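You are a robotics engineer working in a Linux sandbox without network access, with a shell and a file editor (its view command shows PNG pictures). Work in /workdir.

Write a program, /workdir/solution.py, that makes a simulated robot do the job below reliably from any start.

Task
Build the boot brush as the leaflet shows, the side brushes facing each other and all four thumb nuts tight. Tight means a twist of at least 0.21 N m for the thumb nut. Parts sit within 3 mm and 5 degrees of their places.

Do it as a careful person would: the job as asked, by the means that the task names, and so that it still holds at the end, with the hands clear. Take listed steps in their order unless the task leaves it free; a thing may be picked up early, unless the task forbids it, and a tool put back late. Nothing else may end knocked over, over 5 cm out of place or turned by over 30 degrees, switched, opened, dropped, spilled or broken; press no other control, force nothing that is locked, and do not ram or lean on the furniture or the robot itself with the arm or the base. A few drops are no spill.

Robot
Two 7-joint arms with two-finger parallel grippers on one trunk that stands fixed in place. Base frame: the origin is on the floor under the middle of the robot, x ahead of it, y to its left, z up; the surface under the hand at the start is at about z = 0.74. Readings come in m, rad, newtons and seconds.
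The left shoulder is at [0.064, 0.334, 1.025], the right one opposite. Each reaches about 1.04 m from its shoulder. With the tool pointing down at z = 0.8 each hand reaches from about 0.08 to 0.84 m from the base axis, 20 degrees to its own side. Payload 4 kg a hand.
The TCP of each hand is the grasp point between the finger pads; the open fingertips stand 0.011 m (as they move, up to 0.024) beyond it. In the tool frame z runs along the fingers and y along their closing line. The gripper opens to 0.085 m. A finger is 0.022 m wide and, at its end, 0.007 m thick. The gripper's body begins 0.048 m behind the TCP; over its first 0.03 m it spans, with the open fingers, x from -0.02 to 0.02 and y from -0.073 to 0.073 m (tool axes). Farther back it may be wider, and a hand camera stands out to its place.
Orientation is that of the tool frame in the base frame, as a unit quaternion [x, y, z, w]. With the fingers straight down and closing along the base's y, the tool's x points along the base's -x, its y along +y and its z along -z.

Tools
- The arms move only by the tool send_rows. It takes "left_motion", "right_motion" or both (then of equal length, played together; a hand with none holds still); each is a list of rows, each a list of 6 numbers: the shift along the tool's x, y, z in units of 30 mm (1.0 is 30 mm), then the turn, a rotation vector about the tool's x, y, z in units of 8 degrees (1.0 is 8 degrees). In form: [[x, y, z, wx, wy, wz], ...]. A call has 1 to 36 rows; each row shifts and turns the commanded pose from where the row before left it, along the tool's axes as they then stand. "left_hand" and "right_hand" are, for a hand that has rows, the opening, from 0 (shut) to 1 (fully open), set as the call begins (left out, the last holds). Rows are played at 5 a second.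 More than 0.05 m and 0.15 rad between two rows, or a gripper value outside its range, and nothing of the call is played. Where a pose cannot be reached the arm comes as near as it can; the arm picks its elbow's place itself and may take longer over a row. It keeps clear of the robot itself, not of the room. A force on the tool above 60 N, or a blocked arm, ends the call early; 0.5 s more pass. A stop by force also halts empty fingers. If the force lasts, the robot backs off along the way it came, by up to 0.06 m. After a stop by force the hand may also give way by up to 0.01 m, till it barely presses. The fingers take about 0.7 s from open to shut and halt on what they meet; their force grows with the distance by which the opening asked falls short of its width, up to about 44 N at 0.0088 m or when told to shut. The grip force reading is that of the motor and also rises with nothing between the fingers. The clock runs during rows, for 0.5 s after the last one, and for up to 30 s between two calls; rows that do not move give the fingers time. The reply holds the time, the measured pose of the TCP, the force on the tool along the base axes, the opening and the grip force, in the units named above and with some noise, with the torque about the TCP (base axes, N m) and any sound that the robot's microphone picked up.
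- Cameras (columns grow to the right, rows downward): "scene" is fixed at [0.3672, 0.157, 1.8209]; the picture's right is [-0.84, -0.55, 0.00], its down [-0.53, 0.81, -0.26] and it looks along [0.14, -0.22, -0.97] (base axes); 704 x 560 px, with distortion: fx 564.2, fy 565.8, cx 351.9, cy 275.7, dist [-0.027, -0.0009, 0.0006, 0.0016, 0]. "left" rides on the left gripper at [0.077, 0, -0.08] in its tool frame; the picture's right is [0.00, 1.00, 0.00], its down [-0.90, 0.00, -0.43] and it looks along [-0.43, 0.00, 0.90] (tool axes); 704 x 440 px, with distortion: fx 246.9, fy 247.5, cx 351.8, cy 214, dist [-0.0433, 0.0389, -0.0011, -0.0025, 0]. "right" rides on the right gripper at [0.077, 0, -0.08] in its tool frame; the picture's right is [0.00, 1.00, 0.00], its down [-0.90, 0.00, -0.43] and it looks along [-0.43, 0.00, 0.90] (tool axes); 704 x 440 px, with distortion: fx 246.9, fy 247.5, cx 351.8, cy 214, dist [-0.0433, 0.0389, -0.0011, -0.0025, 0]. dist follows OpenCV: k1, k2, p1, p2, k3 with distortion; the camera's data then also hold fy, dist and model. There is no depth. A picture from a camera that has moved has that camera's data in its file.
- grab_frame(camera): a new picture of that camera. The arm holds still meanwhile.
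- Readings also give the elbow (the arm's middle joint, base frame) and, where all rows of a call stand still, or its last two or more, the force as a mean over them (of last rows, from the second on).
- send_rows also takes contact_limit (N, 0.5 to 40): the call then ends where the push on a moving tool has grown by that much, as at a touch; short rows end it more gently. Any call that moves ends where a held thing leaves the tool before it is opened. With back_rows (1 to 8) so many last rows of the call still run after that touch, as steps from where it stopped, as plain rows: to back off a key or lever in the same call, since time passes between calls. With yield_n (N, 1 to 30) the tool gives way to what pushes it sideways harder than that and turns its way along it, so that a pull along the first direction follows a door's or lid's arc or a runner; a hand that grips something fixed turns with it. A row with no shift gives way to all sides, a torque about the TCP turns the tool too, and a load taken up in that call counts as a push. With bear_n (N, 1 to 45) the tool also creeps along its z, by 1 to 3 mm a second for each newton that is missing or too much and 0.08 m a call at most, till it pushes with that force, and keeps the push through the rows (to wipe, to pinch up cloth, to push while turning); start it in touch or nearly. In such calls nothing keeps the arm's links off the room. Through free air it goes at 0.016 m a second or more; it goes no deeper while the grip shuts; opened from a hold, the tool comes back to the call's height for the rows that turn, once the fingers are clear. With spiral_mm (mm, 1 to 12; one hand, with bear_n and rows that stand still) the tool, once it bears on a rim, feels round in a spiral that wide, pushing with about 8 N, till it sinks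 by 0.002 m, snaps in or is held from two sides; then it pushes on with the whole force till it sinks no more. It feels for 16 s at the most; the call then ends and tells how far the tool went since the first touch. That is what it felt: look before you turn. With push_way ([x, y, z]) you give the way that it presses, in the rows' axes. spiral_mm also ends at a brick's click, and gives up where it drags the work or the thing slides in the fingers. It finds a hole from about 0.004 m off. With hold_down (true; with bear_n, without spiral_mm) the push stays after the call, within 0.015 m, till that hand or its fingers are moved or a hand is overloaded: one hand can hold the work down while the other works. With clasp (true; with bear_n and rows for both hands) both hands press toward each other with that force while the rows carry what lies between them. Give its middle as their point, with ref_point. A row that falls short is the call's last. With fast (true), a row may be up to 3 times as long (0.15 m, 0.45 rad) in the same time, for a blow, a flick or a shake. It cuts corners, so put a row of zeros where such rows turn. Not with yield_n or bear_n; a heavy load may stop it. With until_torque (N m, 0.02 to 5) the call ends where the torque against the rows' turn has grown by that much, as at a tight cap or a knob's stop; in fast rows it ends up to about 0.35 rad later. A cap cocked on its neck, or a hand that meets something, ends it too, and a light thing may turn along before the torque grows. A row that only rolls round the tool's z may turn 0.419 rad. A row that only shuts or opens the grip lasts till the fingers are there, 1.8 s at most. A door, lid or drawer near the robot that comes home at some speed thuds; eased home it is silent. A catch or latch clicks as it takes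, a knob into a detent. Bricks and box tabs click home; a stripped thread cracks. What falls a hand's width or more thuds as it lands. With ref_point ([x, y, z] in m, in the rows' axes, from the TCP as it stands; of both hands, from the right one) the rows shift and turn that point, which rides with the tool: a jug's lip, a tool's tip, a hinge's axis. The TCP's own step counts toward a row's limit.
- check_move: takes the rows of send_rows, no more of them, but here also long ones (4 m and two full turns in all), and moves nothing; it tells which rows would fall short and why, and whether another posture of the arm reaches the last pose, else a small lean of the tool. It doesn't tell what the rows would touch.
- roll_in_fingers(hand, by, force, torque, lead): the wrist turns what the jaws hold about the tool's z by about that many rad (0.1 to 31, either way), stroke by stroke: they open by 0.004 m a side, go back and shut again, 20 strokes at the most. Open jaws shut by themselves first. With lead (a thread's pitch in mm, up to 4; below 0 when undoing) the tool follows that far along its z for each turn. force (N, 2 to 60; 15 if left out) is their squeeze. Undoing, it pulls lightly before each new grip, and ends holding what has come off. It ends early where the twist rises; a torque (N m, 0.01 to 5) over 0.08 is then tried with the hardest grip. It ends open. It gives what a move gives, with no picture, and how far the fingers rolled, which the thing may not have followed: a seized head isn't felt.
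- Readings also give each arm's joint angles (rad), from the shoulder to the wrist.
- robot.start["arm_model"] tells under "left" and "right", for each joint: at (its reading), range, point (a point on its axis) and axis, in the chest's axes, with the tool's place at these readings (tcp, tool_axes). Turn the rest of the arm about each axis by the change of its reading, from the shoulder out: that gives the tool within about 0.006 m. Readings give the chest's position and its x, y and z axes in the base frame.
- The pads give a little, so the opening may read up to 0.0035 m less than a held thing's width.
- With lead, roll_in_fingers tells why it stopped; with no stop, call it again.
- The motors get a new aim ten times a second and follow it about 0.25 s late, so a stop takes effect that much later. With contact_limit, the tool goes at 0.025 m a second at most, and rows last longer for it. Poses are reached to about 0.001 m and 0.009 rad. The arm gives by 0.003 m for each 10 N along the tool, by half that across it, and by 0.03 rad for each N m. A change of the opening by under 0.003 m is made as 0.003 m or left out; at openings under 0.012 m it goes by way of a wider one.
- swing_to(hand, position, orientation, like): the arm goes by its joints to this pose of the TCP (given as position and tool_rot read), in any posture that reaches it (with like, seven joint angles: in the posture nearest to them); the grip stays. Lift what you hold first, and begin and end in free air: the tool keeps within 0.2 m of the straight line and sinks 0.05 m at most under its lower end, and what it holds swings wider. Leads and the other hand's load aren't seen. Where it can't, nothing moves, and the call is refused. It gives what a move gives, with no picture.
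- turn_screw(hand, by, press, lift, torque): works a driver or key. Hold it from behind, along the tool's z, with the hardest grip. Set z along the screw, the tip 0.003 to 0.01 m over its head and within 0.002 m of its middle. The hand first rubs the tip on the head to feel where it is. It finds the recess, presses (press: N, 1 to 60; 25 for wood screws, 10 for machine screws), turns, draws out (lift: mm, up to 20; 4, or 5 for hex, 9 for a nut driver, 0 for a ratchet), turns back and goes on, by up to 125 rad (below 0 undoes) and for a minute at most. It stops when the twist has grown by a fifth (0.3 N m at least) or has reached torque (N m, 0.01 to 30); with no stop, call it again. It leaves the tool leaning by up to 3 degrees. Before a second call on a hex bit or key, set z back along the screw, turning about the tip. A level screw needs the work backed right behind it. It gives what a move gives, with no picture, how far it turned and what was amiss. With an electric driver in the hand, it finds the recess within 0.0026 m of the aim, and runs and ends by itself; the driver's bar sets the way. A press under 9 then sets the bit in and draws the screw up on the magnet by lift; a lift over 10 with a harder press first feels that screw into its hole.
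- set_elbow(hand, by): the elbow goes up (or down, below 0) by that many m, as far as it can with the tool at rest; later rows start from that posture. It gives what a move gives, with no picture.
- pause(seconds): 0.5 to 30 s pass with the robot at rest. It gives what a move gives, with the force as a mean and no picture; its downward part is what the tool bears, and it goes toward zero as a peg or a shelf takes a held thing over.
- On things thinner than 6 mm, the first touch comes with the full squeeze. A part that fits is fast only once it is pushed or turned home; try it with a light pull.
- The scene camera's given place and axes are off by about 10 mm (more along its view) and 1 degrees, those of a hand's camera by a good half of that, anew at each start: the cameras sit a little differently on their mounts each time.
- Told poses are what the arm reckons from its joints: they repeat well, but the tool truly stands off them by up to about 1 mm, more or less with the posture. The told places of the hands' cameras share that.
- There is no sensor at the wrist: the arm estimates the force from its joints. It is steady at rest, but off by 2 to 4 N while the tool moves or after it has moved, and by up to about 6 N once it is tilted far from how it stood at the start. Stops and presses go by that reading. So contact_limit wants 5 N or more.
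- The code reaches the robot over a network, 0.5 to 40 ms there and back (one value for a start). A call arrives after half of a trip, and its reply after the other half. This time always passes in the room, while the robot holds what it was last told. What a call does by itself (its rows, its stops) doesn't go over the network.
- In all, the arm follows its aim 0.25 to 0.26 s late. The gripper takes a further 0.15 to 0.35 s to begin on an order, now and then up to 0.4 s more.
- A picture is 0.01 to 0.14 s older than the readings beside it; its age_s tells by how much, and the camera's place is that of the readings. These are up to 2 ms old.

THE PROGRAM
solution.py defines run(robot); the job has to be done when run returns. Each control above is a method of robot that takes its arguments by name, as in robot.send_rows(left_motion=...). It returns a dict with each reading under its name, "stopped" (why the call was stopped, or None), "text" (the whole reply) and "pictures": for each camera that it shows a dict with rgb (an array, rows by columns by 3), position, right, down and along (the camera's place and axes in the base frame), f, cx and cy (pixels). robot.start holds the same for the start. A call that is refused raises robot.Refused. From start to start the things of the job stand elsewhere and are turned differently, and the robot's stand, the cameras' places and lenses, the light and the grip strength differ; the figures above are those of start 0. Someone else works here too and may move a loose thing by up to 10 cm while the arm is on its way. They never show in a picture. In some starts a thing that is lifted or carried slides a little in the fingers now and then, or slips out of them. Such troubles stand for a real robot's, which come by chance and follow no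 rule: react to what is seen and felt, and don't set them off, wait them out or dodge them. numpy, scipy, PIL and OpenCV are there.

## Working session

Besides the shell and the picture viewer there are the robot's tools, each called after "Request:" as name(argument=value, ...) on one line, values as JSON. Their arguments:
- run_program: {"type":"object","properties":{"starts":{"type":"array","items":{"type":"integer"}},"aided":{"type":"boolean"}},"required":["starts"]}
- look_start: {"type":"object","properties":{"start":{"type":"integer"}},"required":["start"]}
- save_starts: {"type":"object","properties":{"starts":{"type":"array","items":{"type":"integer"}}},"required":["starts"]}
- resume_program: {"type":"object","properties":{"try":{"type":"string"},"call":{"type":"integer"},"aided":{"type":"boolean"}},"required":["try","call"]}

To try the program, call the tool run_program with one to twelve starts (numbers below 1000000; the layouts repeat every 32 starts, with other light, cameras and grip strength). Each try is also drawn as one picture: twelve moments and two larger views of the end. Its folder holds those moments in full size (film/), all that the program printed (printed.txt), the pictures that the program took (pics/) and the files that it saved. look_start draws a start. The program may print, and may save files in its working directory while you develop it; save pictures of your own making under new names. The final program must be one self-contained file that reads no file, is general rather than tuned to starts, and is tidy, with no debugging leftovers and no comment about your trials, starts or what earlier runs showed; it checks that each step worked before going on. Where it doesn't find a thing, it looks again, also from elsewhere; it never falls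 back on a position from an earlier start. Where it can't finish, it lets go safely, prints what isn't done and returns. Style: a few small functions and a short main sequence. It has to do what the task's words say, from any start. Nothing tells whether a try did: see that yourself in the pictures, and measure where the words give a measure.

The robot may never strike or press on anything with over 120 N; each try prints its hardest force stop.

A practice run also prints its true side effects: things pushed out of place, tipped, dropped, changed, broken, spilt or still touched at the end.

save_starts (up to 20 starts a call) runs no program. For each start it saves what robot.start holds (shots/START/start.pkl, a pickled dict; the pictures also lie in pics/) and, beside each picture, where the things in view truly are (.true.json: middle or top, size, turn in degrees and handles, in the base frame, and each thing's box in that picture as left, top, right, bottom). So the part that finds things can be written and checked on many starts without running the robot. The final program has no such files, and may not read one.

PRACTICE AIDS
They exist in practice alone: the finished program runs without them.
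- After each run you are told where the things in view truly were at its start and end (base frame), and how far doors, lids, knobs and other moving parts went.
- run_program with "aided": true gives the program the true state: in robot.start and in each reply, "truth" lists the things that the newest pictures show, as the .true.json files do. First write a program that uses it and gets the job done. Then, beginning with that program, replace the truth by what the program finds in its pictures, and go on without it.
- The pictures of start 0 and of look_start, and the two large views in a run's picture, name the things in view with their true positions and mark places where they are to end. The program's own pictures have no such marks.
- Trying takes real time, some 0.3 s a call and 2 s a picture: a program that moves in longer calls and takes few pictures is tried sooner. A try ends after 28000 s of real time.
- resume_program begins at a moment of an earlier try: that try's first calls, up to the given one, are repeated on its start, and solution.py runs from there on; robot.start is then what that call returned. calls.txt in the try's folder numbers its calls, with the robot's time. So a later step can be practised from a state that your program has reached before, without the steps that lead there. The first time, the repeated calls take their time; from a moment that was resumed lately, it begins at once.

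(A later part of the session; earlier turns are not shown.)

```bash
cd /workdir; cat dev/src/35_strays.py dev/src/40_arm.py
```

```text
# ---------------------------------------------------------------- parts that have fallen

TUMBLE = np.diag([6 * MM] * 3 + [12 * DEG] * 3)
ASKEW = np.array([2 * MM] * 3 + [4 * DEG] * 3)


class Trace:
    """What a picture shows on the table beyond the things that are known."""

    def __init__(self, view, things, table):
        pixels = np.stack(np.meshgrid(*(np.arange(1.5, size, 4) for size in view.colours.shape[::-1])), -1)
        on_table = table[cells(view.on_level(pixels.reshape(-1, 2), TABLE))].reshape(pixels.shape[:2])
        self.view, self.colours = view, cv2.medianBlur(view.without(), 3) * on_table.repeat(4, 0).repeat(4, 1)
        expected = np.full_like(self.colours, BLUE)
        for thing in sorted(things, key=lambda thing: (thing.kind is not BASE, thing.middle[2])):
            drawing, window = view.draw(thing.kind.solids, thing.pose)
            expected[window] = np.where(drawing > 0, drawing, expected[window])
        self.rival = np.max([np.where(cv2.dilate(np.uint8(expected == colour), np.ones((5, 5))), AGREEMENT[colour, self.colours], -1)
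                             for colour in np.unique(expected)], axis=0).astype(np.float32)
        self.least = np.where(np.isin(expected, (BLUE, GREEN)), -2, -0.3).astype(np.float32)

    def gains(self, drawing, window=...):
        """By how much the drawn colours explain each pixel better than the known things do."""
        return np.maximum(AGREEMENT[drawing, self.colours[window]] - self.rival[window], self.least[window]) * (drawing > 0)

    def gain(self, kind, frame):
        """The same for a whole shape, as an area. The faces of a standing mud bar only mirror the table, so they are left out."""
        solids = kind.solids[1:] if kind is BAR and abs(frame[2, 1]) < 0.35 else kind.solids
        scale = norm(apply(frame, kind.middle) - self.view.camera[:3, 3]) / self.view.focal[0]
        return self.gains(*self.view.draw(solids, frame)).sum() * scale ** 2


def likely_places(traces, kind):
    """Points over the table where the pictures agree on something unknown with this kind's colours, the likeliest first."""
    axes = np.arange(0.3, 1.05, 6 * MM), np.arange(-0.8, 0.8, 6 * MM), TABLE + np.arange(6, 112, 8) * MM
    points = np.stack(np.meshgrid(*axes, indexing="ij"), -1)
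    votes = np.zeros(points.shape[:3])
    for trace in traces:
        signs = np.max([trace.gains(colour) for colour in {solid.colour for solid in kind.solids} - {HOLE, UNSEEN}], axis=0)
        pixels = trace.view.project(points.reshape(-1, 3)).astype(np.float32).reshape(len(points), -1, 2)
        votes += cv2.remap(cv2.morphologyEx(signs, cv2.MORPH_OPEN, np.ones((3, 3))), pixels, None, cv2.INTER_LINEAR).reshape(votes.shape)
    votes = np.maximum(votes - 2.5, 0) ** 2
    while votes.any():
        peak = points[np.unravel_index(gaussian_filter(votes, 1.5).argmax(), votes.shape)]
        weights = votes * (norm(points - peak, axis=-1) < 0.8 * norm(kind.size))
        yield (weights[..., None] * points).sum((0, 1, 2)) / weights.sum()
        votes -= weights


def attitudes(kind):
    """The shape, with what shows of it at the origin, turned all the ways in which it may have come to lie."""
    def turned(middle, *angles):
        return [pose(turn=turn) @ pose(-middle) for turn in Rotation.from_euler("ZYX", list(product(*angles)), degrees=True).as_rotvec()]

    if not kind.period:
        return turned(kind.middle, range(0, 360, 30), [0], range(0, 181, 30))
    standing = turned(kind.corners[-4:].mean(0), range(0, 180, 3), range(-24, 25, 8), [0]) if kind is BAR else []
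    return standing + turned(kind.middle, range(0, 180, 20), (-35, 0, 35, 90), range(0, 360, 30))


def distinct(kind, frames, count):
    """The first so many of the poses that are turned unlike each other."""
    picked = []
    for frame in frames:
        if len(picked) < count and not any(kind.coincides(frame, other, 1, 28 * DEG) for other in picked):
            picked.append(frame)
    return picked


def right_side_up(kind, frame):
    return kind.turned_over(frame) if kind.reversible and frame[2, 2] < 0 else frame


def level_y(kind, frame):
    """The pose, turned to have its y level if the shape is round."""
    return frame if kind.period else frame @ spin(np.arctan2(frame[2, 1], frame[2, 0]))


def laid_flat(kind, frame):
    """The nearest pose in which the shape lies flat on the table."""
    axis = max(level_y(kind, frame)[:3, :3].T, key=lambda axis: abs(axis[2]))
    tilt = Rotation.align_vectors([(0, 0, np.sign(axis[2]))], [axis])[0].as_rotvec()
    frame = nudged(frame, np.r_[0, 0, 0, tilt], pose(apply(frame, kind.middle)))
    return raised(frame, -Thing(kind, frame).foot)


def tidied(kind, frame):
    """The pose with the right side up, and laid flat if it all but lies so."""
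    frame = level_y(kind, right_side_up(kind, frame))
    flat = laid_flat(kind, frame)
    return flat if kind.coincides(frame, flat, 3.5 * MM, 8 * DEG) else frame


def rough_fits(traces, kind, place, others):
    """A few unlike poses near this place in which the shape explains the pictures, borne by the table or by the other things."""
    ceiling = widened(heights_of(others), 4 * MM)
    floor = -widened(-ceiling, 18 * MM)
    steps = TUMBLE[:6 if kind.period else 5]

    def settled(frame):
        points = apply(frame, kind.skin)
        lift = np.clip(0, *((heights[cells(points)] - points[:, 2]).max() for heights in (floor, ceiling)))
        return right_side_up(kind, raised(frame, lift))

    def score(frame):
        frame = settled(frame)
        return sum(trace.gain(kind, frame) for trace in traces)

    frames = [settled(pose(place) @ frame) for frame in attitudes(kind)]
    for count, scale, rounds in ((10, 1, 2), (4, 0.5, 3)):
        frames = [settled(climb(score, frame, scale * steps, frame @ pose(kind.middle), rounds)[0])
                  for frame in distinct(kind, sorted(frames, key=score, reverse=True), count)]
    return frames


def fine_fits(traces, kind, frames, others):
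    """The poses after edge fits, each with the share of its edges that are found, their number less half the rest, and its gains."""
    def fitted(start, spread, pivot, reach):
        frame, edges = fit_edges(views, kind, start, spread, pivot, others, (reach, reach, 3, 2, 1.5))
        count = sum(len(edges_in_sight(view, kind, frame, others)[0]) for view in views)
        return frame, edges, count * (1.5 * edges - 0.5), sorted(trace.gain(kind, frame) for trace in traces)

    views = [trace.view for trace in traces]
    for start, reach in product(frames, (3, 7)):
        yield (fit := fitted(start, ASKEW * (1, 1, 1, 1, 1, kind.period > 0), start @ pose(kind.middle), reach))
        flat = laid_flat(kind, fit[0])
        if kind.coincides(fit[0], flat, 6 * MM, 15 * DEG):
            yield fitted(flat, ON_TABLE, pose(apply(flat, kind.middle)), 3)


def locate(traces, kind, hints, others):
    """The pose of a part that may lie anyhow, or None. The hints are poses that are worth trying as well."""
    fits, places = list(fine_fits(traces, kind, hints, others)), likely_places(traces, kind)
    for _ in range(3):
        for place in islice(places, 1):
            fits += fine_fits(traces, kind, rough_fits(traces, kind, place, others), others)
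        if kind is NUT:
            fits += fine_fits(traces, kind, [kind.turned_over(max(fits, key=lambda fit: fit[2])[0])], others)
        frames, edges, support, gains = map(np.array, zip(*fits))
        seen_twice, gains = gains[:, -2] > 0.4 * np.prod(kind.size[:2]), gains.sum(1)
        fair = seen_twice & (edges > 0.5) & (gains > 0.5 * gains.max()) & [Thing(kind, frame).foot > -2.5 * MM for frame in frames]
        if fair.any():
            return tidied(kind, frames[np.where(fair, 0.5 * support / support[fair].max() + edges + gains / gains.max(), 0).argmax()])
    return None
# ---------------------------------------------------------------- arms

UPPER_ARM, FOREARM, WRIST_TO_TCP = 0.4208, 0.3144, 0.3095
REACH = 0.727
FULL_OPENING = 0.085
CARRY_LEVEL = TABLE + 116 * MM
PICK_GAP, PLACE_GAP = 8 * MM, 4 * MM
STILL = [0.0] * 6


def leaning(tools):
    """How far tools stand off the downward direction."""
    return np.arccos(np.clip(-tools[..., 2, 2], -1, 1))


def lean_of(tool):
    """The rotation vector that leans a tool from straight down to how it stands."""
    return unit(np.cross((0, 0, -1), tool[:3, 2])) * leaning(tool)


def yaw_of(tool):
    return heading(pose(turn=-lean_of(tool)) @ tool @ DOWN)


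def tool_at(position, yaw, lean=(0, 0, 0)):
    return pose(position, lean) @ spin(yaw) @ DOWN


class Hand:
    """One arm with its gripper and its camera."""

    def __init__(self, robot, side):
        self.robot, self.side, self.reading = robot, side, robot.start
        self.sign = 1 if side == "left" else -1
        point = robot.start["arm_model"][side]["point"]
        self.shoulder = np.add(robot.start["chest position"], (*point[0][:2], point[1][2]))
        self.mount = CAMERA
        self.load = None                                # the part that it holds, with its pose in the tool's frame
        self.lost = None                                # the part that it let slip, where it was held last
        self.skyline = np.full(GRID, CARRY_LEVEL)       # the heights at which it passes over everything

    def read(self, name):
        return np.array(self.reading[f"{self.side}_{name}"])

    @property
    def pose(self):
        return pose(self.read("position"), Rotation.from_quat(self.read("tool_rot")).as_rotvec())

    @property
    def width(self):
        return float(self.read("width"))

    def posture(self, tools):
        """For tool poses, with the elbow up: the wrist's distance from the shoulder, its bend and its roll."""
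        along, across = tools[..., :3, 2], tools[..., :3, 0]
        wrist = tools[..., :3, 3] - WRIST_TO_TCP * along - self.shoulder
        distance, outward = norm(wrist, axis=-1, keepdims=True), unit(wrist)
        upward = unit((0, 0, 1) - outward * outward[..., 2:])
        cosine = np.clip((distance ** 2 + FOREARM ** 2 - UPPER_ARM ** 2) / (2 * distance * FOREARM), -1, 1)
        forearm = outward * cosine - upward * np.sqrt(1 - cosine ** 2)
        roll = np.arctan2((forearm * np.cross(along, across)).sum(-1), (forearm * across).sum(-1))
        return distance[..., 0], np.arccos(np.clip((forearm * along).sum(-1), -1, 1)), -self.sign * roll

    def reaches(self, tools):
        """Which of these tool poses the arm takes with room left in its joints."""
        distance, bend, roll = self.posture(tools)
        ahead = tools[..., 0, 3] - WRIST_TO_TCP * tools[..., 0, 2]
        return ((0.32 < distance) & (distance < REACH) & (ahead > 0.27) & (0.4 < bend) & (bend < 1.85)
                & (-2.4 < roll) & (roll < 2.9) & (self.sign * tools[..., 1, 3] > -0.3))

    def strain(self, tools):
        """A small cost for tool poses near the ends of the arm's reach and of the wrist's roll."""
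        distance, _, roll = self.posture(tools)
        return 8 * np.maximum(distance - 0.69, 0) + 0.02 * (roll - 0.3) ** 2

    def within_reach(self, tool):
        """The tool pose, drawn in toward the shoulder on its level if it is too far."""
        wrist = tool[:3, 3] - WRIST_TO_TCP * tool[:3, 2] - self.shoulder
        excess = norm(wrist[:2]) - np.sqrt(max(REACH ** 2 - wrist[2] ** 2, 0.01))
        return pose((*(-max(excess, 0) * unit(wrist[:2])), 0)) @ tool

    def rolled(self, tool, roll):
        """The tool pose, turned about its own z to this angle of the last joint."""
        return tool @ spin(self.sign * (roll - self.posture(tool)[2]))

    def send(self, rows, width=None, **options):
        """Plays the rows and tells why they were stopped, if they were."""
        if width is not None:
            options[f"{self.side}_hand"] = float(np.clip(width / FULL_OPENING, 0, 1))
        for first in range(0, len(rows), 36):
            self.reading = self.robot.send_rows(**{f"{self.side}_motion": rows[first:first + 36]}, **options)
            if self.reading["stopped"]:
                break
        stopped = self.reading["stopped"]
        if self.load and stopped:
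            self.reading = self.robot.pause(seconds=0.8)
        if self.load and self.width < 2 * MM:
            self.lost, self.load = carried(self.pose, [self.load])[0], None
            raise Setback(f"the {self.lost.kind.name} slipped out of the fingers")
        return stopped

    def rows(self, waypoints, stride=40 * MM):
        """Rows that lead in straight lines from where the tool is through the waypoints."""
        rows, here = [], self.pose
        for target in waypoints:
            shift, turn = target[:3, 3] - here[:3, 3], turn_of(inv(here) @ target)
            count = int(max(1, np.ceil(norm(shift) / stride), np.ceil(norm(turn) / 0.14)))
            for _ in range(count):
                local = here[:3, :3].T @ shift / count
                rows.append([*map(float, local / (30 * MM)), *map(float, turn / count / (8 * DEG))])
                here = here @ pose(local, turn / count)
        return rows

    def move(self, *waypoints, stride=40 * MM, width=None, **options):
        return self.send(self.rows(waypoints, stride) + [STILL], width, **options)

    def grip(self, width):
        self.send([STILL] * 5, width)

    def headroom(self, tool):
        """How far the tool has to rise from this pose for the hand and its load to pass over everything."""
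        points = hand_points(self.width if self.load else 0)
        if self.load:
            points = np.r_[points, apply(self.load.pose, self.load.kind.corners)]
        points = apply(tool, points)
        return max((self.skyline[cells(points)] - points[:, 2]).max(), 0)

    def aloft(self, tool):
        return self.within_reach(raised(tool, self.headroom(tool)))

    def route(self, target):
        """Waypoints to the target: up, across with the wrist rolling the way that it can, and down."""
        ends = [self.aloft(self.pose), self.aloft(target)]
        wrists = [tool[:3, 3] - WRIST_TO_TCP * tool[:3, 2] for tool in ends]
        bearings = [np.arctan2(*(wrist - self.shoulder)[1::-1]) for wrist in wrists]
        expected = bearings[1] - bearings[0] - self.sign * (self.posture(ends[1])[2] - self.read("joint angles")[6])
        turn = expected + wrap(yaw_of(ends[1]) - yaw_of(ends[0]) - expected)
        leans = [lean_of(tool) for tool in ends]
        count = int(1 + max(norm(ends[1][:3, 3] - ends[0][:3, 3]) / (36 * MM), (abs(turn) + norm(leans[1] - leans[0])) / 0.135))
        across = []
        for share in np.arange(1, count) / count:
            tool = tool_at((0, 0, 0), yaw_of(ends[0]) + share * turn, leans[0] + share * (leans[1] - leans[0]))
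            tool[:3, 3] = wrists[0] + share * (wrists[1] - wrists[0]) + WRIST_TO_TCP * tool[:3, 2]
            tool[2, 3] = ends[0][2, 3] + share * (ends[1][2, 3] - ends[0][2, 3])
            across.append(self.aloft(tool))
        return [ends[0], *across, ends[1], target]

    def travel(self, target, width=None):
        """Goes to the target through free air."""
        for _ in range(2):
            beside = is_near(raised(self.pose, target[2, 3] - self.pose[2, 3]), target, 8 * MM, 5 * DEG)
            stopped = self.move(*([target] if beside else self.route(target)), stride=(25 if self.load else 40) * MM, width=width)
            if stopped:
                raise Setback(f"the {self.side} arm was stopped on its way: {stopped}")
            if is_near(self.pose, target, 4 * MM, 2 * DEG):
                return
        raise Setback(f"the {self.side} arm fell short of its goal")

    def settle(self, target):
        """Goes to a target close by, and again while it stands beside it, as the joints do not follow the smallest steps."""
        for _ in range(4):
            self.move(target)
            if norm(self.pose[:2, 3] - target[:2, 3]) < 0.5 * MM:
                break

    def rise(self):
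        self.move(self.aloft(raised(self.pose, 20 * MM)))

    def park(self):
        """Goes aside, and into the posture with the elbow up that all plans reckon with."""
        berth = self.rolled(tool_at((0.48, self.sign * 0.53, 1.05), 0), 0.3)
        if not is_near(self.pose, berth, 30 * MM, np.pi):
            self.move(*self.route(berth))
        joints = self.read("joint angles")
        if joints[1] < 0.1 or abs(joints[2]) > 1.5 or not is_near(self.pose, berth, 30 * MM, np.pi):
            self.reading = self.robot.swing_to(hand=self.side, position=berth[:3, 3].tolist(),
                                               orientation=Rotation.from_matrix(berth[:3, :3]).as_quat().tolist(),
                                               like=[self.sign * 0.45, 0.45, 0, 1.4, 0, 1.3, 0.3])

    def seize(self, kind, grip, tool, width, gap):
        """Shuts the fingers on the part that has this grip at this tool pose, or opens them again if it is not there."""
        self.grip(0)
        if abs(self.width - width) < 2.5 * MM:
            self.load = Thing(kind, pose((inv(self.pose) @ tool)[:3, 3] * (1, 0, 1)) @ inv(grip))
        else:
            self.grip(max(width, self.width) + 2 * gap)

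    def release(self, gap=PLACE_GAP):
        self.load = None
        self.grip(self.width + 2 * gap)

    def look(self):
        return View(self, self.robot.grab_frame(camera=self.side)["pictures"][self.side])
```

```bash
cd /workdir; cat dev/src/50_plan.py dev/src/60_bench.py
```

```text
# ---------------------------------------------------------------- planning

LEANS = np.array([-55, -45, -35, -25, -15, 0, 15, 25, 35, 45, 55]) * DEG
SLEWS = np.array([0, -8, 8, -16, 16]) * DEG
LIFT = 50 * MM
BACK = pose((0, 0, -100 * MM))


class Room:
    """The room that a hand has among the obstacles, which are given as a map of heights."""

    def __init__(self, heights):
        self.maps = [widened(heights, margin * MM) for margin in (2, 6, 12)]

    def tightness(self, tools, points):
        """For each tool pose: 0 with ample room, more the closer the points come to something, infinite if they touch."""
        if len(tools) > 200:
            return np.concatenate([self.tightness(half, points) for half in np.array_split(tools, 2)])
        placed = points @ tools[:, :3, :3].transpose(0, 2, 1) + tools[:, None, :3, 3]
        index = cells(placed)
        touch, close, near = ((placed[..., 2] < heights[index] + 1.5 * MM).any(1) for heights in self.maps)
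        return np.where(touch, np.inf, 0.5 * close + 0.15 * near)


@lru_cache
def upright_grips(kind):
    """The tool's poses, in a part's frame, in which the hand may take it as it stands and fit it, and what each costs."""
    own = widened(heights_of([Thing(kind, pose((0.5, 0, TABLE)))]), 0)
    grips, costs = [], []
    for offset, lean, flip in product(kind.grip_offsets, LEANS, (0, np.pi)):
        height = kind.tip_height * MM + 7 * MM * np.cos(lean) + 11 * MM * abs(np.sin(lean))
        grip = tool_at((offset * MM, np.mean(kind.sides) * MM, height), flip, (0, lean, 0))
        grip = grip @ pose((0, 0, 7 * MM - fingertip(kind.width)))
        points = apply(pose((0.5, 0, TABLE)) @ grip, hand_points(kind.width + 2 * PICK_GAP))
        if (points[:, 2] > own[cells(points)] + MM).all():
            grips.append(grip)
            costs.append(lean ** 2 + 0.3 * abs(lean) + 0.01 * abs(offset))
    return np.array(grips), np.array(costs)


def pads_on(axis, low, high):
    """Poses of the tool's axes, with their origin 7 mm short of the fingertips, all over a piece that is squeezed along this axis."""
    across, middle = 3 - axis, (low + high) / 2
    for angle, station in product(np.arange(32) * np.pi / 16, np.linspace(low[0] - 3 * MM, high[0] + 3 * MM, 7)):
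        frame = pose(turn=((axis - 1) * np.pi / 2, 0, 0)) @ pose(turn=(0, angle, 0))
        flush = (high - middle)[across] - abs(frame[across, [0, 2]]) @ (11 * MM, 7 * MM)
        for aside in [0] + [side * (flush - inset * MM) for side, inset in product((-1, 1), (-4, 0, 3, 9))]:
            yield pose((station, *middle[1:]) + aside * np.eye(3)[across]) @ frame


@lru_cache
def rough_grips(kind, bite):
    """All fair grips on one piece of a part: the tool's poses, their costs, which of them can stand it upright, and the width."""
    axis, (low, high) = bite[0], np.transpose(bite[1:]) * MM
    width = high[axis] - low[axis]
    face = lattice(*(np.where(np.arange(3) == axis, (low + high) / 2, end) for end in (low, high)), 2 * MM)
    ample = np.prod(np.minimum(np.delete(21 * MM / (high - low), axis), 1))
    grips, costs = [], []
    for pad in pads_on(axis, low, high):
        x, _, z = apply(inv(pad), face).T
        overlap = np.mean((abs(x) < 11 * MM) & (-23 * MM < z) & (z < 5 * MM)) / ample
        x, _, z = apply(inv(pad), kind.skin).T
        if overlap > 0.45 and (z > np.where(abs(x) < 24 * MM, -30 * MM, -50 * MM)).all():
            grips += [pad @ spin(flip) @ pose((0, 0, 7 * MM - fingertip(width))) for flip in (0, np.pi)]
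            costs += [2 * max(1 - overlap, 0) + 8 * norm(kind.middle - pad[:3, 3])] * 2
    grips = np.array(grips)
    lowest = (grips[:, 2, :3] @ hand_points(width).T).min(1) + grips[:, 2, 3]
    standing = (axis == 1) & (leaning(grips) < 57 * DEG) & (lowest > kind.corners[:, 2].min() + 2.5 * MM)
    return grips, costs + np.where(standing, leaning(grips) ** 2, 3.5), standing, width


def partner_grips(kind, grip, width):
    """The grips by which the other hand may take a part over from this grip and stand it upright, the best first."""
    def clear(others, points):
        placed = (points @ (inv(grip) @ others)[:, :3, :3].transpose(0, 2, 1) + (inv(grip) @ others)[:, None, :3, 3]).reshape(-1, 3)
        return np.all([solid.gaps(placed).reshape(len(others), -1).min(1) > 3.5 * MM for solid in solids], axis=0)

    solids = fingers(width) + fingers(width + 2 * PICK_GAP) + HAND_BODY
    grips, costs, standing, _ = rough_grips(kind, kind.bites[0])
    steep = standing & (leaning(grips) < 25 * DEG)
    others = np.array([spin(turn) @ other for other in grips[steep][costs[steep].argsort()]
                       for turn in ([0] if kind.period else [0, np.pi / 2])])
    others = others[clear(others, np.concatenate([solid.corners for solid in fingers(kind.width)]))]
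    points = np.r_[hand_points(kind.width), hand_points(kind.width + 2 * PICK_GAP)]
    return (other for other in others[:60] if clear(other[None], points)[0])


def best_tools(hand, tools, points, room, rise, extra=0):
    """From each row of tool poses: the one that suits this hand best, and what it costs."""
    turning = 3 - (tools[..., :3, :3] * hand.pose[:3, :3]).sum((-1, -2))
    costs = np.where(hand.reaches(tools) & hand.reaches(raised(tools, rise)), hand.strain(tools) + extra + 0.02 * turning, np.inf)
    costs[costs < np.inf] += room.tightness(tools[costs < np.inf], points)
    return tools[np.arange(len(tools)), costs.argmin(1)], costs.min(1)


@dataclass
class Plan:
    hand: Hand
    part: Thing
    grip: np.ndarray            # the tool in the part's frame
    pick: np.ndarray            # the tool as it takes the part
    width: float
    gap: float                  # between each open finger and the part
    cost: float
    goal: np.ndarray = None     # the part on its seat; None if it is only to be stood on the table

    @property
    def hover(self):
        """The tool before it goes down round the part, which it does along the pads' faces."""
        closing = self.pick[:3, 1]
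        return pose(LIFT * unit((0, 0, 1) - closing[2] * closing)) @ self.pick


def cheapest(plans):
    return min((plan for plan in plans if plan and plan.cost < np.inf), key=lambda plan: plan.cost, default=None)


def plan_seat(hand, kind, grips, room, goal):
    """For each grip: that one of the poses like the goal to which this hand brings the part best, and what it costs."""
    tools, costs = best_tools(hand, kind.alike(goal)[None] @ grips[:, None], hand_points(kind.width + 2 * PLACE_GAP), room,
                              (kind.entry + 11) * MM)
    return tools @ inv(grips), np.where(leaning(grips) < kind.most_lean * DEG, costs, np.inf)


def plan_upright(hand, part, room, goal):
    """The best way for this hand to take an upright part, and fit it if there is a goal. The closing fingers may turn it a little."""
    kind, (grips, costs) = part.kind, upright_grips(part.kind)
    slews = SLEWS if kind.period else SLEWS[:1]
    tips = grips @ pose((0, 0, fingertip(kind.width) - 7 * MM))
    slewed = np.array([[nudged(grip, (0, 0, 0, 0, 0, slew), pose(tip[:3, 3])) for slew in slews] for tip, grip in zip(tips, grips)])
    frames = kind.alike(part.pose)
    picks, taking = best_tools(hand, (frames[None, :, None] @ slewed[:, None]).reshape(len(grips), -1, 4, 4),
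                               hand_points(kind.width + 2 * PICK_GAP), room, LIFT, np.tile(6 * abs(slews), len(frames)))
    goals, placing = ([None] * len(grips), 0) if goal is None else plan_seat(hand, kind, grips, room, goal)
    return cheapest(Plan(hand, part, grip, pick, kind.width, PICK_GAP, cost, goal)
                    for grip, pick, cost, goal in zip(grips, picks, costs + taking + placing, goals))


def plan_rough(hand, part, room):
    """The best way for this hand to take a part, however it lies, at best so that it or the other hand can stand it upright."""
    kind, options = part.kind, []
    ways_up = [part.pose, kind.turned_over(part.pose)] if kind.reversible else [part.pose]
    for bite, gap in product(kind.bites, (PICK_GAP, PLACE_GAP)):
        grips, costs, standing, width = rough_grips(kind, bite)
        tools = np.concatenate([kind.alike(frame)[:12:2] if bite[0] == 1 else [frame] for frame in ways_up])[None] @ grips[:, None]
        lean, tilt = leaning(tools), abs(tools[..., 2, 1])
        extra = np.where((lean < 58 * DEG) & (tilt < 0.75), 1 + lean ** 2 + 3 * tilt + 1.5 * (gap < PICK_GAP), np.inf)
        points = np.r_[hand_points(width + 2 * gap), hand_points(width) - (0, 0, 2 * MM)]
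        picks, taking = best_tools(hand, tools, points[points[:, 2] > -130 * MM], room, LIFT, extra)
        options += [(Plan(hand, part, grip, pick, width, gap, cost), stands)
                    for grip, pick, cost, stands in zip(grips, picks, costs + taking, standing) if cost < np.inf]
    options.sort(key=lambda option: option[0].cost)
    options = [(plan, stands) for plan, stands in options[:30] + options[30::1 + len(options) // 30]
               if room.tightness(np.array([plan.pick, plan.hover]), hand_points(plan.width + 2 * plan.gap)).max() < np.inf]
    for plan, stands in options:
        if stands or next(partner_grips(kind, plan.grip, plan.width), None) is not None:
            return plan
    return cheapest(replace(plan, cost=plan.cost + 2) for plan, _ in options)


def plan_for(hand, part, room, goal=None):
    """The best way for this hand to take the part to the goal, or, without one, to stand it on the table; None if there is none."""
    plan = plan_upright(hand, part, room, goal) if part.upright else None
    return plan_rough(hand, part, room) if not plan and goal is None else plan


def plan_meeting(giver, taker):
    """The held part's pose in the air and the taker's grip on it, such that each hand comes from its own side; or None."""
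    kind, grip, options = giver.load.kind, inv(giver.load.pose), []
    for rank, other in enumerate(islice(partner_grips(kind, grip, giver.width), 30)):
        across = Rotation.align_vectors([(0, -giver.sign, 0)], [unit(grip[:3, 2] - other[:3, 2])])[0].as_rotvec()
        frames = np.array([pose((x, 0, 0.92), (0, angle, 0)) @ pose(turn=across) @ pose(-kind.middle)
                           for x, angle in product((0.5, 0.6), np.arange(24) * np.pi / 12)])
        costs = 0.02 * rank
        for hand, tools in ((giver, frames @ grip), (taker, frames @ other)):
            costs = costs + np.where(hand.reaches(tools) & hand.reaches(tools @ BACK), hand.strain(tools) + tools[:, 2, 2], np.inf)
        options.append((costs.min(), frames[costs.argmin()], other))
    cost, frame, other = min(options, key=lambda option: option[0], default=(np.inf, None, None))
    return (raised(frame, max(giver.headroom(frame @ grip), taker.headroom(frame @ other))), other) if cost < np.inf else None


# ---------------------------------------------------------------- the bench

LOOKOUTS = [(0.5, 0.3, 0), (0.7, 0.3, 25), (0.45, 0.05, 0), (0.62, 0.05, 25), (0.42, 0.55, 0), (0.65, 0.55, 25)]
TALL = TABLE + 0.28


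class Bench:
    """The two hands, and what is known of the things on the table."""

    def __init__(self, robot):
        self.hands = [Hand(robot, "left"), Hand(robot, "right")]
        self.base = None
        self.fitted = {}                        # by the numbers of their seats: the parts, with their poses in the base's frame
        self.loose = []
        self.strays = []                        # parts that have to be found again, where they were known last
        self.table = np.zeros(GRID, bool)
        self.foreign = np.zeros(GRID, bool)     # where something stands that is no part of the job

    def things(self, but=None):
        return [self.base] + carried(self.base.pose, self.fitted.values()) + [thing for thing in self.loose if thing is not but]

    def heights(self, but=None):
        return np.where(self.foreign, np.float32(TALL), heights_of(self.things(but)))

    def missing(self):
        """The kinds of which not all are accounted for, the most striking first."""
        known = [thing.kind for thing in self.things() + self.strays + [hand.load for hand in self.hands] if thing]
        return [kind for kind in (SIDE, SOLE, BLOCK if BAR in known else RACK, NUT, SPACER) if known.count(kind) < kind.count]

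    def lift_out(self, part):
        """Takes a loose part off the list, and gives it; of the mud bar, its block stays."""
        self.loose.remove(part)
        if part.kind is not RACK:
            return part
        self.loose.append(Thing(BLOCK, part.pose))
        return Thing(BAR, part.pose)

    def other(self, hand):
        return self.hands[hand is self.hands[0]]

    def call(self, hand):
        """Makes room for this hand."""
        if self.base:
            hand.skyline = self.other(hand).skyline = widened(np.maximum(self.heights() + 8 * MM, CARRY_LEVEL), 40 * MM)
        self.other(hand).park()

    def views_from(self, lookouts):
        for hand in self.hands:
            self.call(hand)
            for x, y, lean in lookouts:
                hand.travel(tool_at((x, hand.sign * y, 1.03), np.pi, (0, -lean * DEG, 0)), FULL_OPENING)
                yield hand.look()

    def views_round(self, place, height, rolls=(2.5, 1, -0.5, -2)):
        """Pictures of a place from all sides, by the hand that is nearer."""
        hand = min(self.hands, key=lambda hand: norm(hand.shoulder[:2] - place[:2]))
        self.call(hand)
        above = hand.within_reach(tool_at((max(place[0], 0.42), place[1], TABLE + height), 0))
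        for roll in rolls:
            hand.travel(hand.aloft(hand.rolled(above, roll) @ pose((30 * MM, 0, 0))), FULL_OPENING)
            yield hand.look()

    def survey(self):
        """Finds the base, calibrates both cameras on it and then finds everything else."""
        views, self.loose = [], []
        self.hands[0].park()
        for lookouts in (LOOKOUTS[:2], LOOKOUTS[2:4], LOOKOUTS[4:]):
            views += self.views_from(lookouts)
            if any(map(self.place_base, views)):
                break
        else:
            raise Setback("the base is nowhere to be seen")
        for hand in self.hands[::-1]:
            views += self.calibrate(hand)
        for kind, view in product(self.missing(), views):
            self.discover(view, kind)
        self.map_table(views)
        self.search()
        return True

    def place_base(self, view):
        """Finds the base in this picture: near where it was, else anywhere. Tells whether it is there."""
        shape, frame, edges = assembly(self.fitted.values()), None, 0
        if self.base:
            frame, edges = fit_nearby(view, shape, self.base.pose, product((0, -6 * MM, 6 * MM), repeat=2), None, self.loose)
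        if edges < 0.65:
            frame = find_base(view, shape, [self.base.middle] if self.base else [])
        if frame is not None:
            self.base = Thing(BASE, levelled(frame, TABLE))
        return frame is not None

    def seek_base(self):
        if not any(map(self.place_base, chain(self.views_round(self.base.middle, 0.2), self.views_from(LOOKOUTS)))):
            raise Setback("the base is nowhere to be seen")

    def calibrate(self, hand):
        """Finds where the camera truly sits on the hand, from pictures of the base with the wrist rolled round."""
        self.call(hand)
        above = hand.within_reach(tool_at((*self.base.middle[:2], TABLE + 0.17), 0))
        aside = hand.within_reach(pose((-0.03, hand.sign * 0.12, 0.03)) @ above)
        views = []
        for tool, roll in [(aside, 2.5), (above, 2.5), (above, 1), (above, -0.5), (above, -2), (aside, -2)]:
            hand.travel(hand.rolled(tool, roll))
            views.append(hand.look())
        found = [(view, frame) for view, frame in zip(views, map(find_base, views)) if frame is not None]
        mount, frame, miss = fit_mount(*zip(*found)) if len(found) > 3 else (None, None, np.inf)
        if miss > 0.5:
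            raise Setback(f"the {hand.side} camera could not be calibrated")
        hand.mount, self.base.pose = mount, frame
        return views

    def map_table(self, views):
        """Marks the bare table. What hides it from all sides and is no part of the job counts as tall."""
        places = np.c_[np.indices(GRID).reshape(2, -1).T * CELL + GRID_CORNER, np.full(np.prod(GRID), TABLE)]
        bare = opened(np.any([cv2.remap(view.without(), view.project(places).reshape(*GRID, 2).astype(np.float32), None,
                                        cv2.INTER_NEAREST) == BLUE for view in views], axis=0), 10 * MM)
        known = widened(heights_of(self.things()), 15 * MM) > TABLE + MM
        self.table = ~opened(~bare & ~known, 40 * MM)
        self.foreign = opened((outline_of(bare) > 0) & ~bare & ~known, 25 * MM)

    def discover(self, view, kind):
        """Adds the upright things of this kind that the picture shows and that are not known yet."""
        for _ in range(kind.count):
            others = self.things() + view.load
            middles = blobs(view, view.without(others), kind, TABLE + kind.middle[2]) if kind in self.missing() else []
            sightings = (sight(view, kind, middle, all_headings(kind), others) for middle in middles
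                         if norm(middle - view.camera[:2, 3]) < 0.4)
            found = next((sighting for sighting in sightings if sighting.sure), None)
            if not found:
                return
            self.loose.append(Thing(kind, found.pose))
            self.foreign &= widened(heights_of(self.loose[-1:]), 30 * MM) < TABLE + MM

    def observe(self, view):
        """Brings the things that stand on the table up to date with a picture."""
        for thing in [thing for thing in self.loose if thing.upright and thing.kind is not BAR]:
            others = self.things(but=thing) + view.load
            colour, seen, ground = likeness(view, view.without(others), thing.kind, thing.pose)
            if seen > 0.5 and norm(thing.middle[:2] - view.camera[:2, 3]) < 0.3:
                sighting = sight(view, thing.kind, thing.middle, [heading(thing.pose)], others, [thing.pose])
                if sighting.sure:
                    thing.pose = sighting.pose
                elif colour < 0.35:
                    self.loose.remove(thing)
        for kind in self.missing():
            self.discover(view, kind)

    def traces(self, views):
        table = widened(np.uint8(self.foreign | ~self.table), 10 * MM) == 0
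        return [Trace(view, self.things(), table) for view in views]

    def track_down(self, stray, place):
        """Looks round this place for a part that may lie anyhow, even on a seat. Tells whether it is found."""
        kind, views = stray.kind, list(self.views_round(place, 0.15 + 0.25 * stray.kind.size[0]))
        seats = {number: self.base.pose @ seat for number, (wanted, seat) in enumerate(SEATS)
                 if wanted is kind and number not in self.fitted and all(earlier in self.fitted for earlier in range(number)
                                                                         if SEATS[earlier][0] is not kind)}
        frame = locate(self.traces(views), kind, [stray.pose, *seats.values()], self.things())
        if frame is None:
            return False
        self.strays.remove(stray)
        for number, seat in seats.items():
            if kind.coincides(frame, seat, 2.5 * MM, 4 * DEG):
                self.fitted[number] = Thing(*SEATS[number])
                return True
        self.loose.append(Thing(kind, frame))
        return True

    def search(self):
        """Looks from one place after another till everything is accounted for."""
        for stray in list(self.strays):
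            self.track_down(stray, stray.middle)
        views = []
        for lookouts in (LOOKOUTS[:2], LOOKOUTS[2:4], LOOKOUTS[4:]):
            unseen = self.views_from(lookouts)
            while (self.missing() or self.strays) and (view := next(unseen, None)):
                self.observe(view)
                views.append(view)
        self.strays += [Thing(kind, np.eye(4)) for kind in self.missing() if kind not in (RACK, BLOCK)]
        for stray in list(self.strays):
            any(self.track_down(stray, place) for place in islice(likely_places(self.traces(views), stray.kind), 2))

    def free_places(self, kind):
        """Places on the table where a part has room all round, those near both shoulders first."""
        free = self.table & (self.heights() < TABLE + MM)
        room = cv2.distanceTransform(free.astype(np.uint8), cv2.DIST_L2, 5) * CELL - norm(kind.size[:2]) / 2
        places = np.array(list(product(np.arange(0.36, 0.8, 0.02), np.arange(-0.6, 0.61, 0.02))))
        room = room[cells(places)]
        costs = norm(places - (0.4, 0), axis=1) - 4 * np.minimum(room, 40 * MM)
        return [places[k] for k in np.argsort(costs) if room[k] > 10 * MM]
```

```bash
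cd /workdir; cat dev/src/70_job.py
```

```text
# ---------------------------------------------------------------- bringing the base within reach

PIN_OPENING = 24 * MM
OVERSHOOT = 4 * MM


def seats_in_reach(hands, base):
    """Whether a hand that points straight down gets to every seat that needs it so."""
    for kind, seat in SEATS:
        grips, costs = upright_grips(kind)
        tools = kind.alike(pose((4 * MM, 0, 0)) @ base @ seat)[None] @ grips[costs == 0][:, None]
        if kind in (SOLE, BAR, NUT) and not any((hand.reaches(tools) & hand.reaches(raised(tools, (kind.entry + 11) * MM))).any()
                                                for hand in hands):
            return False
    return True


def shift_for_base(bench):
    """A small shift that brings all seats within reach, over table that is as free as can be."""
    taken = widened(heights_of(bench.loose), 6 * MM) > TABLE + MM
    plate = apply(bench.base.pose, BASE.solids[0].corners)

    def cost(shift):
        swept = np.zeros(GRID, np.uint8)
        swept[cells(np.r_[plate, plate + shift + OVERSHOOT * unit(shift)])] = 1
        return norm(shift) + MM * (taken & (outline_of(swept) > 0)).sum()

    shifts = np.array(list(product(np.arange(-0.15, 0, 0.005), np.arange(-0.1, 0.101, 0.01), [0])))
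    for shift in sorted(shifts, key=cost):
        if seats_in_reach(bench.hands, pose(shift) @ bench.base.pose):
            return shift + OVERSHOOT * unit(shift)
    raise Setback("the base cannot be brought within reach")


def pin_grip(bench, shift):
    """A hand and its pose round a pin that leads the base's middle along the shift, with the fingers closing that way."""
    base, room = bench.base, Room(bench.heights())
    pins = apply(base.pose, [(x * MM, y * MM, (PLATE + 3) * MM + fingertip(6 * MM)) for x, y in PINS])
    leads = unit((pins - base.middle)[:, :2]) @ unit(shift[:2])
    tools = np.array([tool_at(pin, np.arctan2(shift[1], shift[0]) + turn) for pin in pins for turn in (np.pi / 2, -np.pi / 2)])
    costs = room.tightness(tools, hand_points(PIN_OPENING)) - 3 * np.repeat(leads, 2)
    costs = np.array([np.where(hand.reaches(tools) & hand.reaches(pose(shift) @ tools), costs + hand.strain(tools), np.inf)
                      for hand in bench.hands])
    if costs.min() == np.inf:
        raise Setback("no pin of the base is within reach")
    side, best = np.unravel_index(costs.argmin(), costs.shape)
    return bench.hands[side], tools[best]


def pull(hand, shift):
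    """Slides what the hand grips along the table. The arm gives under the load, so it is led on till it is there, then eased."""
    goal, led, step = hand.pose[:3, 3] + shift, hand.pose[:3, 3], 5 * MM * unit(shift)
    while (goal - hand.pose[:3, 3]) @ step > 0 and norm(led - hand.pose[:3, 3]) < 40 * MM:
        hand.move(pose(step) @ hand.pose, stride=3 * MM)
        led = led + step
    hand.move(pose(hand.pose[:3, 3] - led) @ hand.pose, stride=6 * MM)


def draw_base_near(bench):
    """Slides the base nearer by one of its pins if a seat is out of reach. Tells whether all are within reach now."""
    before = bench.base.pose
    if seats_in_reach(bench.hands, before):
        return True
    shift = shift_for_base(bench)
    hand, tool = pin_grip(bench, shift)
    bench.call(hand)
    hand.travel(hand.aloft(tool), PIN_OPENING)
    if not bench.place_base(hand.look()) or not is_near(before, bench.base.pose, 5 * MM, 3 * DEG):
        raise Setback("the base is not where it was")
    if hand.move(tool, contact_limit=10):
        raise Setback("the fingers did not get down round the base's pin")
    hand.grip(0)
    pull(hand, shift)
    bench.base.pose = pose((*(hand.pose - tool)[:2, 3], 0)) @ bench.base.pose
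    hand.grip(PIN_OPENING)
    hand.rise()
    bench.seek_base()
    return False


# ---------------------------------------------------------------- taking parts and putting them down

def seen_at(view, part, spread, others):
    """The part's pose as the picture shows it, or None if it is not about where it should be."""
    frame, edges = fit_edges([view], part.kind, part.pose, spread, pose(part.middle), others)
    return frame if edges > 0.45 and part.kind.coincides(frame, part.pose, 4 * MM, 6 * DEG) else None


def confirm(bench, view, part):
    """Makes sure that a loose part is where it is thought to be."""
    bench.observe(view)
    if part in bench.loose:
        frame = seen_at(view, part, ON_TABLE / 5, bench.things(but=part))
        if frame is None:
            bench.strays.append(bench.lift_out(part))
        else:
            part.pose = frame
    if part not in bench.loose:
        raise Setback(f"the {part.kind.name} is not where it should be")


def choose_plan(bench, kind, seat):
    """The best plan for the next move: to right a fallen part, to fit a part, or to stand it where it is handier."""
    def best(parts, goal=None):
        rooms = [Room(bench.heights(but=part)) for part in parts]
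        return cheapest(plan_for(hand, part, room, goal) for part, room in zip(parts, rooms) for hand in bench.hands)

    parts = [thing for thing in bench.loose if thing.kind.name == kind.name and thing.upright]
    plan = best([thing for thing in bench.loose if not thing.upright]) or best(parts, bench.base.pose @ seat) or best(parts)
    if not plan:
        raise Setback(f"no {kind.name} is found that a hand can take")
    return plan


def approach(bench, plan):
    """Brings the open hand over the part till a picture shows it right below. Gives the plan for that place."""
    hand, part = plan.hand, plan.part
    bench.call(hand)
    hover, opening = hand.aloft(plan.hover), FULL_OPENING
    for _ in range(5):
        hand.travel(hover, opening)
        confirm(bench, hand.look(), part)
        plan = plan_for(hand, part, Room(bench.heights(but=part)), plan.goal)
        if not plan:
            raise Setback(f"the {part.kind.name} cannot be taken as planned")
        if is_near(hand.pose, plan.hover, 7 * MM, 20 * DEG) and opening == plan.width + 2 * plan.gap:
            return plan
        hover, opening = plan.hover, plan.width + 2 * plan.gap
        hand.grip(opening)
    raise Setback(f"the {part.kind.name} does not keep still")


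def take(bench, plan):
    hand = plan.hand
    hand.move(plan.hover)
    part = bench.lift_out(plan.part)
    if not hand.move(plan.pick, contact_limit=10):
        hand.seize(part.kind, plan.grip, plan.pick, plan.width, plan.gap)
    if not hand.load:
        hand.move(plan.hover)
        bench.strays.append(part)
        raise Setback(f"the fingers missed the {part.kind.name}")


def hand_over(giver, taker, frame, grip):
    """Passes the held part to the other hand, which takes it so that it can stand it upright."""
    kind, given, taken = giver.load.kind, frame @ inv(giver.load.pose), frame @ grip
    giver.travel(given @ BACK)
    taker.travel(taken @ BACK, kind.width + 2 * PICK_GAP)
    try:
        giver.move(given, stride=20 * MM)
        taker.move(taken @ pose((0, 0, -45 * MM)))
        if is_near(giver.pose, given, 3 * MM, 2 * DEG) and not taker.move(taken, contact_limit=10):
            taker.seize(kind, grip, giver.pose @ giver.load.pose @ grip, kind.width, PICK_GAP)
        if not taker.load:
            raise Setback(f"the other hand missed the {kind.name}")
        giver.release(PICK_GAP)
    finally:
        for hand in sorted((giver, taker), key=lambda hand: hand.load is not None):
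            hand.move(hand.pose @ BACK, stride=20 * MM)


def resting_poses(bench, hand, attitude):
    """The poses at free places, with this side of it down, in which the hand can set its part down; the handiest first."""
    kind = hand.load.kind
    centred = pose((*-apply(attitude, kind.middle)[:2], 0)) @ attitude
    frames = np.array([pose((*place, 0), (0, 0, angle)) @ centred
                       for place, angle in product(bench.free_places(kind)[:80], np.arange(12) * np.pi / 6)]).reshape(-1, 4, 4)
    costs = best_tools(hand, (frames @ inv(hand.load.pose))[:, None], hand_points(hand.width + 2 * PLACE_GAP) - (0, 0, 2 * MM),
                       Room(bench.heights()), LIFT)[1] + 0.0005 * np.arange(len(frames))
    return list(frames[costs.argsort()[:(costs < np.inf).sum()]])


def can_stand(hand):
    """Whether the hand's grip lets it stand its part upright."""
    return hand.load.pose[2, 2] < -0.5 and abs(hand.load.pose[1, 2]) < 0.1


def resting_pose(bench, hand):
    """Where the held part is best set down: upright and so that a hand can fit it from there, else as it hangs."""
    kind, room = hand.load.kind, Room(bench.heights())
    goal = bench.base.pose @ next(seat for number, (wanted, seat) in enumerate(SEATS) if wanted is kind and number not in bench.fitted)
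    frames = resting_poses(bench, hand, laid_flat(kind, np.eye(4))) if can_stand(hand) else []
    for frame in frames[:120]:
        if any(plan_upright(other, Thing(kind, frame), room, goal) for other in bench.hands):
            return frame
    frames = frames or resting_poses(bench, hand, laid_flat(kind, DOWN @ hand.load.pose))
    if not frames:
        raise Setback(f"there is no room to set the {kind.name} down")
    return frames[0]


def put_down(bench, hand):
    """Sets the held part down on the table, and makes sure that it stays there."""
    kind, frame = hand.load.kind, resting_pose(bench, hand)
    part, target = Thing(kind, tidied(kind, frame)), frame @ inv(hand.load.pose)
    bench.call(hand)
    hand.travel(raised(target, 30 * MM))
    hand.move(raised(target, -10 * MM), stride=3 * MM, contact_limit=7)
    hand.release()
    hand.move(raised(hand.pose, LIFT), stride=10 * MM)
    bench.loose.append(part)
    hand.rise()
    confirm(bench, hand.look(), part)


def regrip(bench, hand):
    """Has the other hand take the held part over if this one cannot stand it upright. Gives the hand that holds it then."""
    meeting = None if can_stand(hand) else plan_meeting(hand, bench.other(hand))
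    if meeting:
        hand_over(hand, bench.other(hand), *meeting)
    return bench.other(hand) if meeting else hand


# ---------------------------------------------------------------- fitting parts

IN_HAND = np.array([1.5 * MM, 0.5 * MM, 1.5 * MM, 0.3 * DEG, 0.3 * DEG, 0.5 * DEG])
ON_SEAT = np.array([1.5 * MM] * 3 + [2 * DEG] * 3)
ON_POST = np.array([0.5 * MM, 0.5 * MM, 5 * MM, 0, 0, 0])
CLOSE_BY = np.array([(0, 0), (3, 0), (-3, 0), (0, 3), (0, -3)]) * MM
TURNS = [(0.35, 15)] * 4 + [(0.3, 60), (0.25, 60)]      # twist and squeeze; weak fingers slip short of the first twist
PITCH = 1.25


def steadied(view, kind, frame, before):
    """The pose of a small part without a slight shift along the line of sight, which one picture cannot tell."""
    shift, ray = apply(frame, kind.middle) - apply(before, kind.middle), unit(apply(before, kind.middle) - view.camera[:3, 3])
    along = (shift @ ray) * ray
    return pose(-along) @ frame if norm(along) < 3.5 * MM and norm(shift - along) < 1.3 * MM else frame


def check_load(view):
    """Finds how the part truly sits in the fingers; it may have slid along their faces."""
    kind, before = view.hand.load.kind, view.load[0].pose
    if kind is BAR:
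        frame = before @ pose((bar_slide(view, before), 0, 0))
    else:
        slides = [view.tool[:3, :3] @ (x * MM, 0, z * MM) for x, z in product(np.arange(-9, 9.1, 0.6), repeat=2)]
        frame, edges = fit_edges([view], kind, best_shift(view, kind, before, slides), IN_HAND, view.tool, reaches=(2, 1.5))
        if 0 < edges < 0.4:
            raise Setback(f"the {kind.name} does not sit in the fingers as it should")
    view.hand.load.pose = inv(view.tool) @ (frame if kind.period else steadied(view, kind, frame, before))


def refit_base(bench, view, number):
    """The base's pose as this picture shows it, near this seat above all."""
    parts, others = [part for other, part in bench.fitted.items() if other != number], bench.loose + view.load
    pivot = pose((bench.base.pose @ SEATS[number][1])[:3, 3])
    base, edges = fit_nearby(view, assembly(parts), bench.base.pose, CLOSE_BY, pivot, others)
    if edges < 0.5:
        raise Setback("the base is not where it was")
    bench.base.pose = levelled(base, TABLE)
    return fit_edges([view], BASE, base, BASE_FINE, pivot, carried(base, parts) + others, (2.5, 1.5))[0]


def aim(bench, hand, number, seat):
    """Fits the held part and the base to one picture. Gives the tool's pose that has the part on its seat."""
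    view = hand.look()
    check_load(view)
    return refit_base(bench, view, number) @ seat @ inv(hand.load.pose)


def press_home(hand, target):
    """Lowers the held part onto its pins, posts or slots. Tells whether they took it; if not, it is drawn back."""
    kind = hand.load.kind
    above = raised(target, (kind.entry + 8) * MM)
    hand.settle(above)
    hand.move(raised(target, -10 * MM), stride=3 * MM, contact_limit=8 if kind is NUT else 16)
    return hand.pose[2, 3] - target[2, 3] < kind.slack * MM or bool(hand.move(above, stride=3 * MM, contact_limit=10))


def insert(bench, hand, number, goal):
    """Puts the held part on its seat, trying a little to either side if it lands on top, and makes sure that it stays there."""
    kind, seat = SEATS[number]
    seat = min(kind.alike(seat), key=lambda frame: norm(turn_of(inv(bench.base.pose @ frame) @ goal)))
    hand.travel(hand.aloft(raised(bench.base.pose @ seat @ inv(hand.load.pose), (kind.entry + 28) * MM)))
    target = aim(bench, hand, number, seat)
    for aside in (0,) if kind is BAR else (0, -1.5 * MM, 1.5 * MM, -3.5 * MM, 3.5 * MM):
        hand.travel(raised(target, (kind.entry + 28) * MM))
        target = aim(bench, hand, number, seat)
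        if press_home(hand, pose(aside * unit(target[:3, 0] * (1, 1, 0))) @ target):
            break
    else:
        raise Setback(f"the {kind.name} does not go home")
    part = Thing(kind, target @ hand.load.pose)
    hand.release()
    hand.rise()
    if seen_at(hand.look(), part, ON_SEAT, bench.things()) is None:
        bench.strays.append(part)
        raise Setback(f"the {kind.name} is not seen on its seat")
    bench.fitted[number] = Thing(kind, seat)


def nut_height(bench, hand, number):
    """Looks at a nut on its post. Gives its pose as this hand sees it, and how far it has yet to go down."""
    view, nut, seat = hand.look(), bench.fitted[number], SEATS[number][1]
    base = refit_base(bench, view, number)
    others = carried(base, [part for part in bench.fitted.values() if part is not nut])
    frame, edges = max((fit_edges([view], NUT, raised(base @ seat, -share * THREAD * MM), ON_POST, others=others, reaches=(3, 1.5))
                        for share in (0, 0.5, 1)), key=lambda fit: fit[1])
    if edges < 0.45:
        bench.strays.append(Thing(NUT, base @ bench.fitted.pop(number).pose))
        raise Setback("a thumb nut is not seen on its post")
    nut.pose = raised(seat, (inv(base @ seat) @ frame)[2, 3])
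    return frame[:3, 3], nut.pose[2, 3] - seat[2, 3] + THREAD * MM


def nut_grip(bench, number):
    """The nearest hand that reaches a nut on its post, and its pose round the nut."""
    nut, (grips, costs) = bench.base.pose @ bench.fitted[number].pose, upright_grips(NUT)
    for hand in sorted(bench.hands, key=lambda hand: norm(hand.pose[:3, 3] - nut[:3, 3])):
        (frame,), (cost,) = plan_seat(hand, NUT, grips[[costs.argmin()]], Room(heights_of([bench.base])), nut)
        if cost < np.inf:
            return hand, frame @ grips[costs.argmin()]
    raise Setback("a thumb nut is out of reach")


def tighten(bench, number):
    """Turns a nut down its post till the twist has risen. Tells whether it has, with the nut down on the side brush."""
    place, (hand, tool) = (bench.base.pose @ bench.fitted[number].pose)[:3, 3], nut_grip(bench, number)
    bench.call(hand)
    hand.travel(raised(tool, 33 * MM), NUT.width + 2 * PLACE_GAP)
    tool = pose(nut_height(bench, hand, number)[0] - place) @ tool
    if hand.move(tool, contact_limit=10):
        raise Setback("the fingers did not get down round the thumb nut")
    for twist, squeeze in TURNS:
        hand.reading = hand.robot.roll_in_fingers(hand=hand.side, by=31, force=squeeze, torque=twist, lead=PITCH)
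        if hand.reading["stopped"]:
            break
    risen = "twist" in (hand.reading["stopped"] or "")
    hand.move(raised(hand.pose, 36 * MM))
    return nut_height(bench, hand, number)[1] < 2.5 * MM and risen


def deliver(bench, hand, number):
    """Sets a part down to be taken afresh. The mud bar may topple there, so it goes straight to its seat if the grip allows."""
    kind, seat = SEATS[number]
    if kind is BAR and hand.load.kind is BAR and can_stand(hand):
        (goal,), (cost,) = plan_seat(hand, BAR, inv(hand.load.pose)[None], Room(bench.heights()), bench.base.pose @ seat)
        if cost < np.inf:
            bench.call(hand)
            return insert(bench, hand, number, goal)
    put_down(bench, hand)


def fit_part(bench, number):
    """Makes the next move toward having a part fast on this seat. Tells whether it is."""
    kind, seat = SEATS[number]
    if number in bench.fitted:
        return kind is not NUT or tighten(bench, number)
    plan = approach(bench, choose_plan(bench, kind, seat))
    take(bench, plan)
    if plan.goal is None:
        deliver(bench, regrip(bench, plan.hand), number)
    else:
        insert(bench, plan.hand, number, plan.goal)
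    return False


# ---------------------------------------------------------------- the job

TRIES = 14


def free_hands(bench):
    """Lifts the hands clear and sets down whatever they hold."""
    for hand in bench.hands:
        if hand.pose[2, 3] < 1:
            hand.rise()
        if hand.load:
            put_down(bench, hand)


def recover(bench):
    """Frees the hands after a setback and looks for whatever is no longer accounted for."""
    free_hands(bench)
    bench.strays += [hand.lost for hand in bench.hands if hand.lost]
    for hand in bench.hands:
        hand.lost = None
    if bench.table.any():
        bench.seek_base()
        bench.search()


def persist(bench, step, *arguments):
    """Repeats a step till it tells that it is done; after a setback, things are first put in order."""
    in_order = True
    for _ in range(TRIES):
        try:
            if not in_order:
                recover(bench)
            in_order = True
            if step(bench, *arguments):
                return True
        except Exception as setback:    # a refused call or a fit that breaks down is a setback, too
            print(f"Setback: {setback}.")
            in_order = False
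    return False


def withdraw(bench):
    """Lets go safely and takes both hands aside."""
    free_hands(bench)
    for hand in bench.hands:
        hand.park()
    return True


def run(robot):
    bench = Bench(robot)
    undone = list(range(len(SEATS)))
    if persist(bench, Bench.survey) and persist(bench, draw_base_near):
        while undone and persist(bench, fit_part, undone[0]):
            undone.pop(0)
    persist(bench, withdraw)
    print(f"Not fitted or not tight: {', '.join(SEATS[number][0].name for number in undone)}." if undone else "The boot brush is built.")
```

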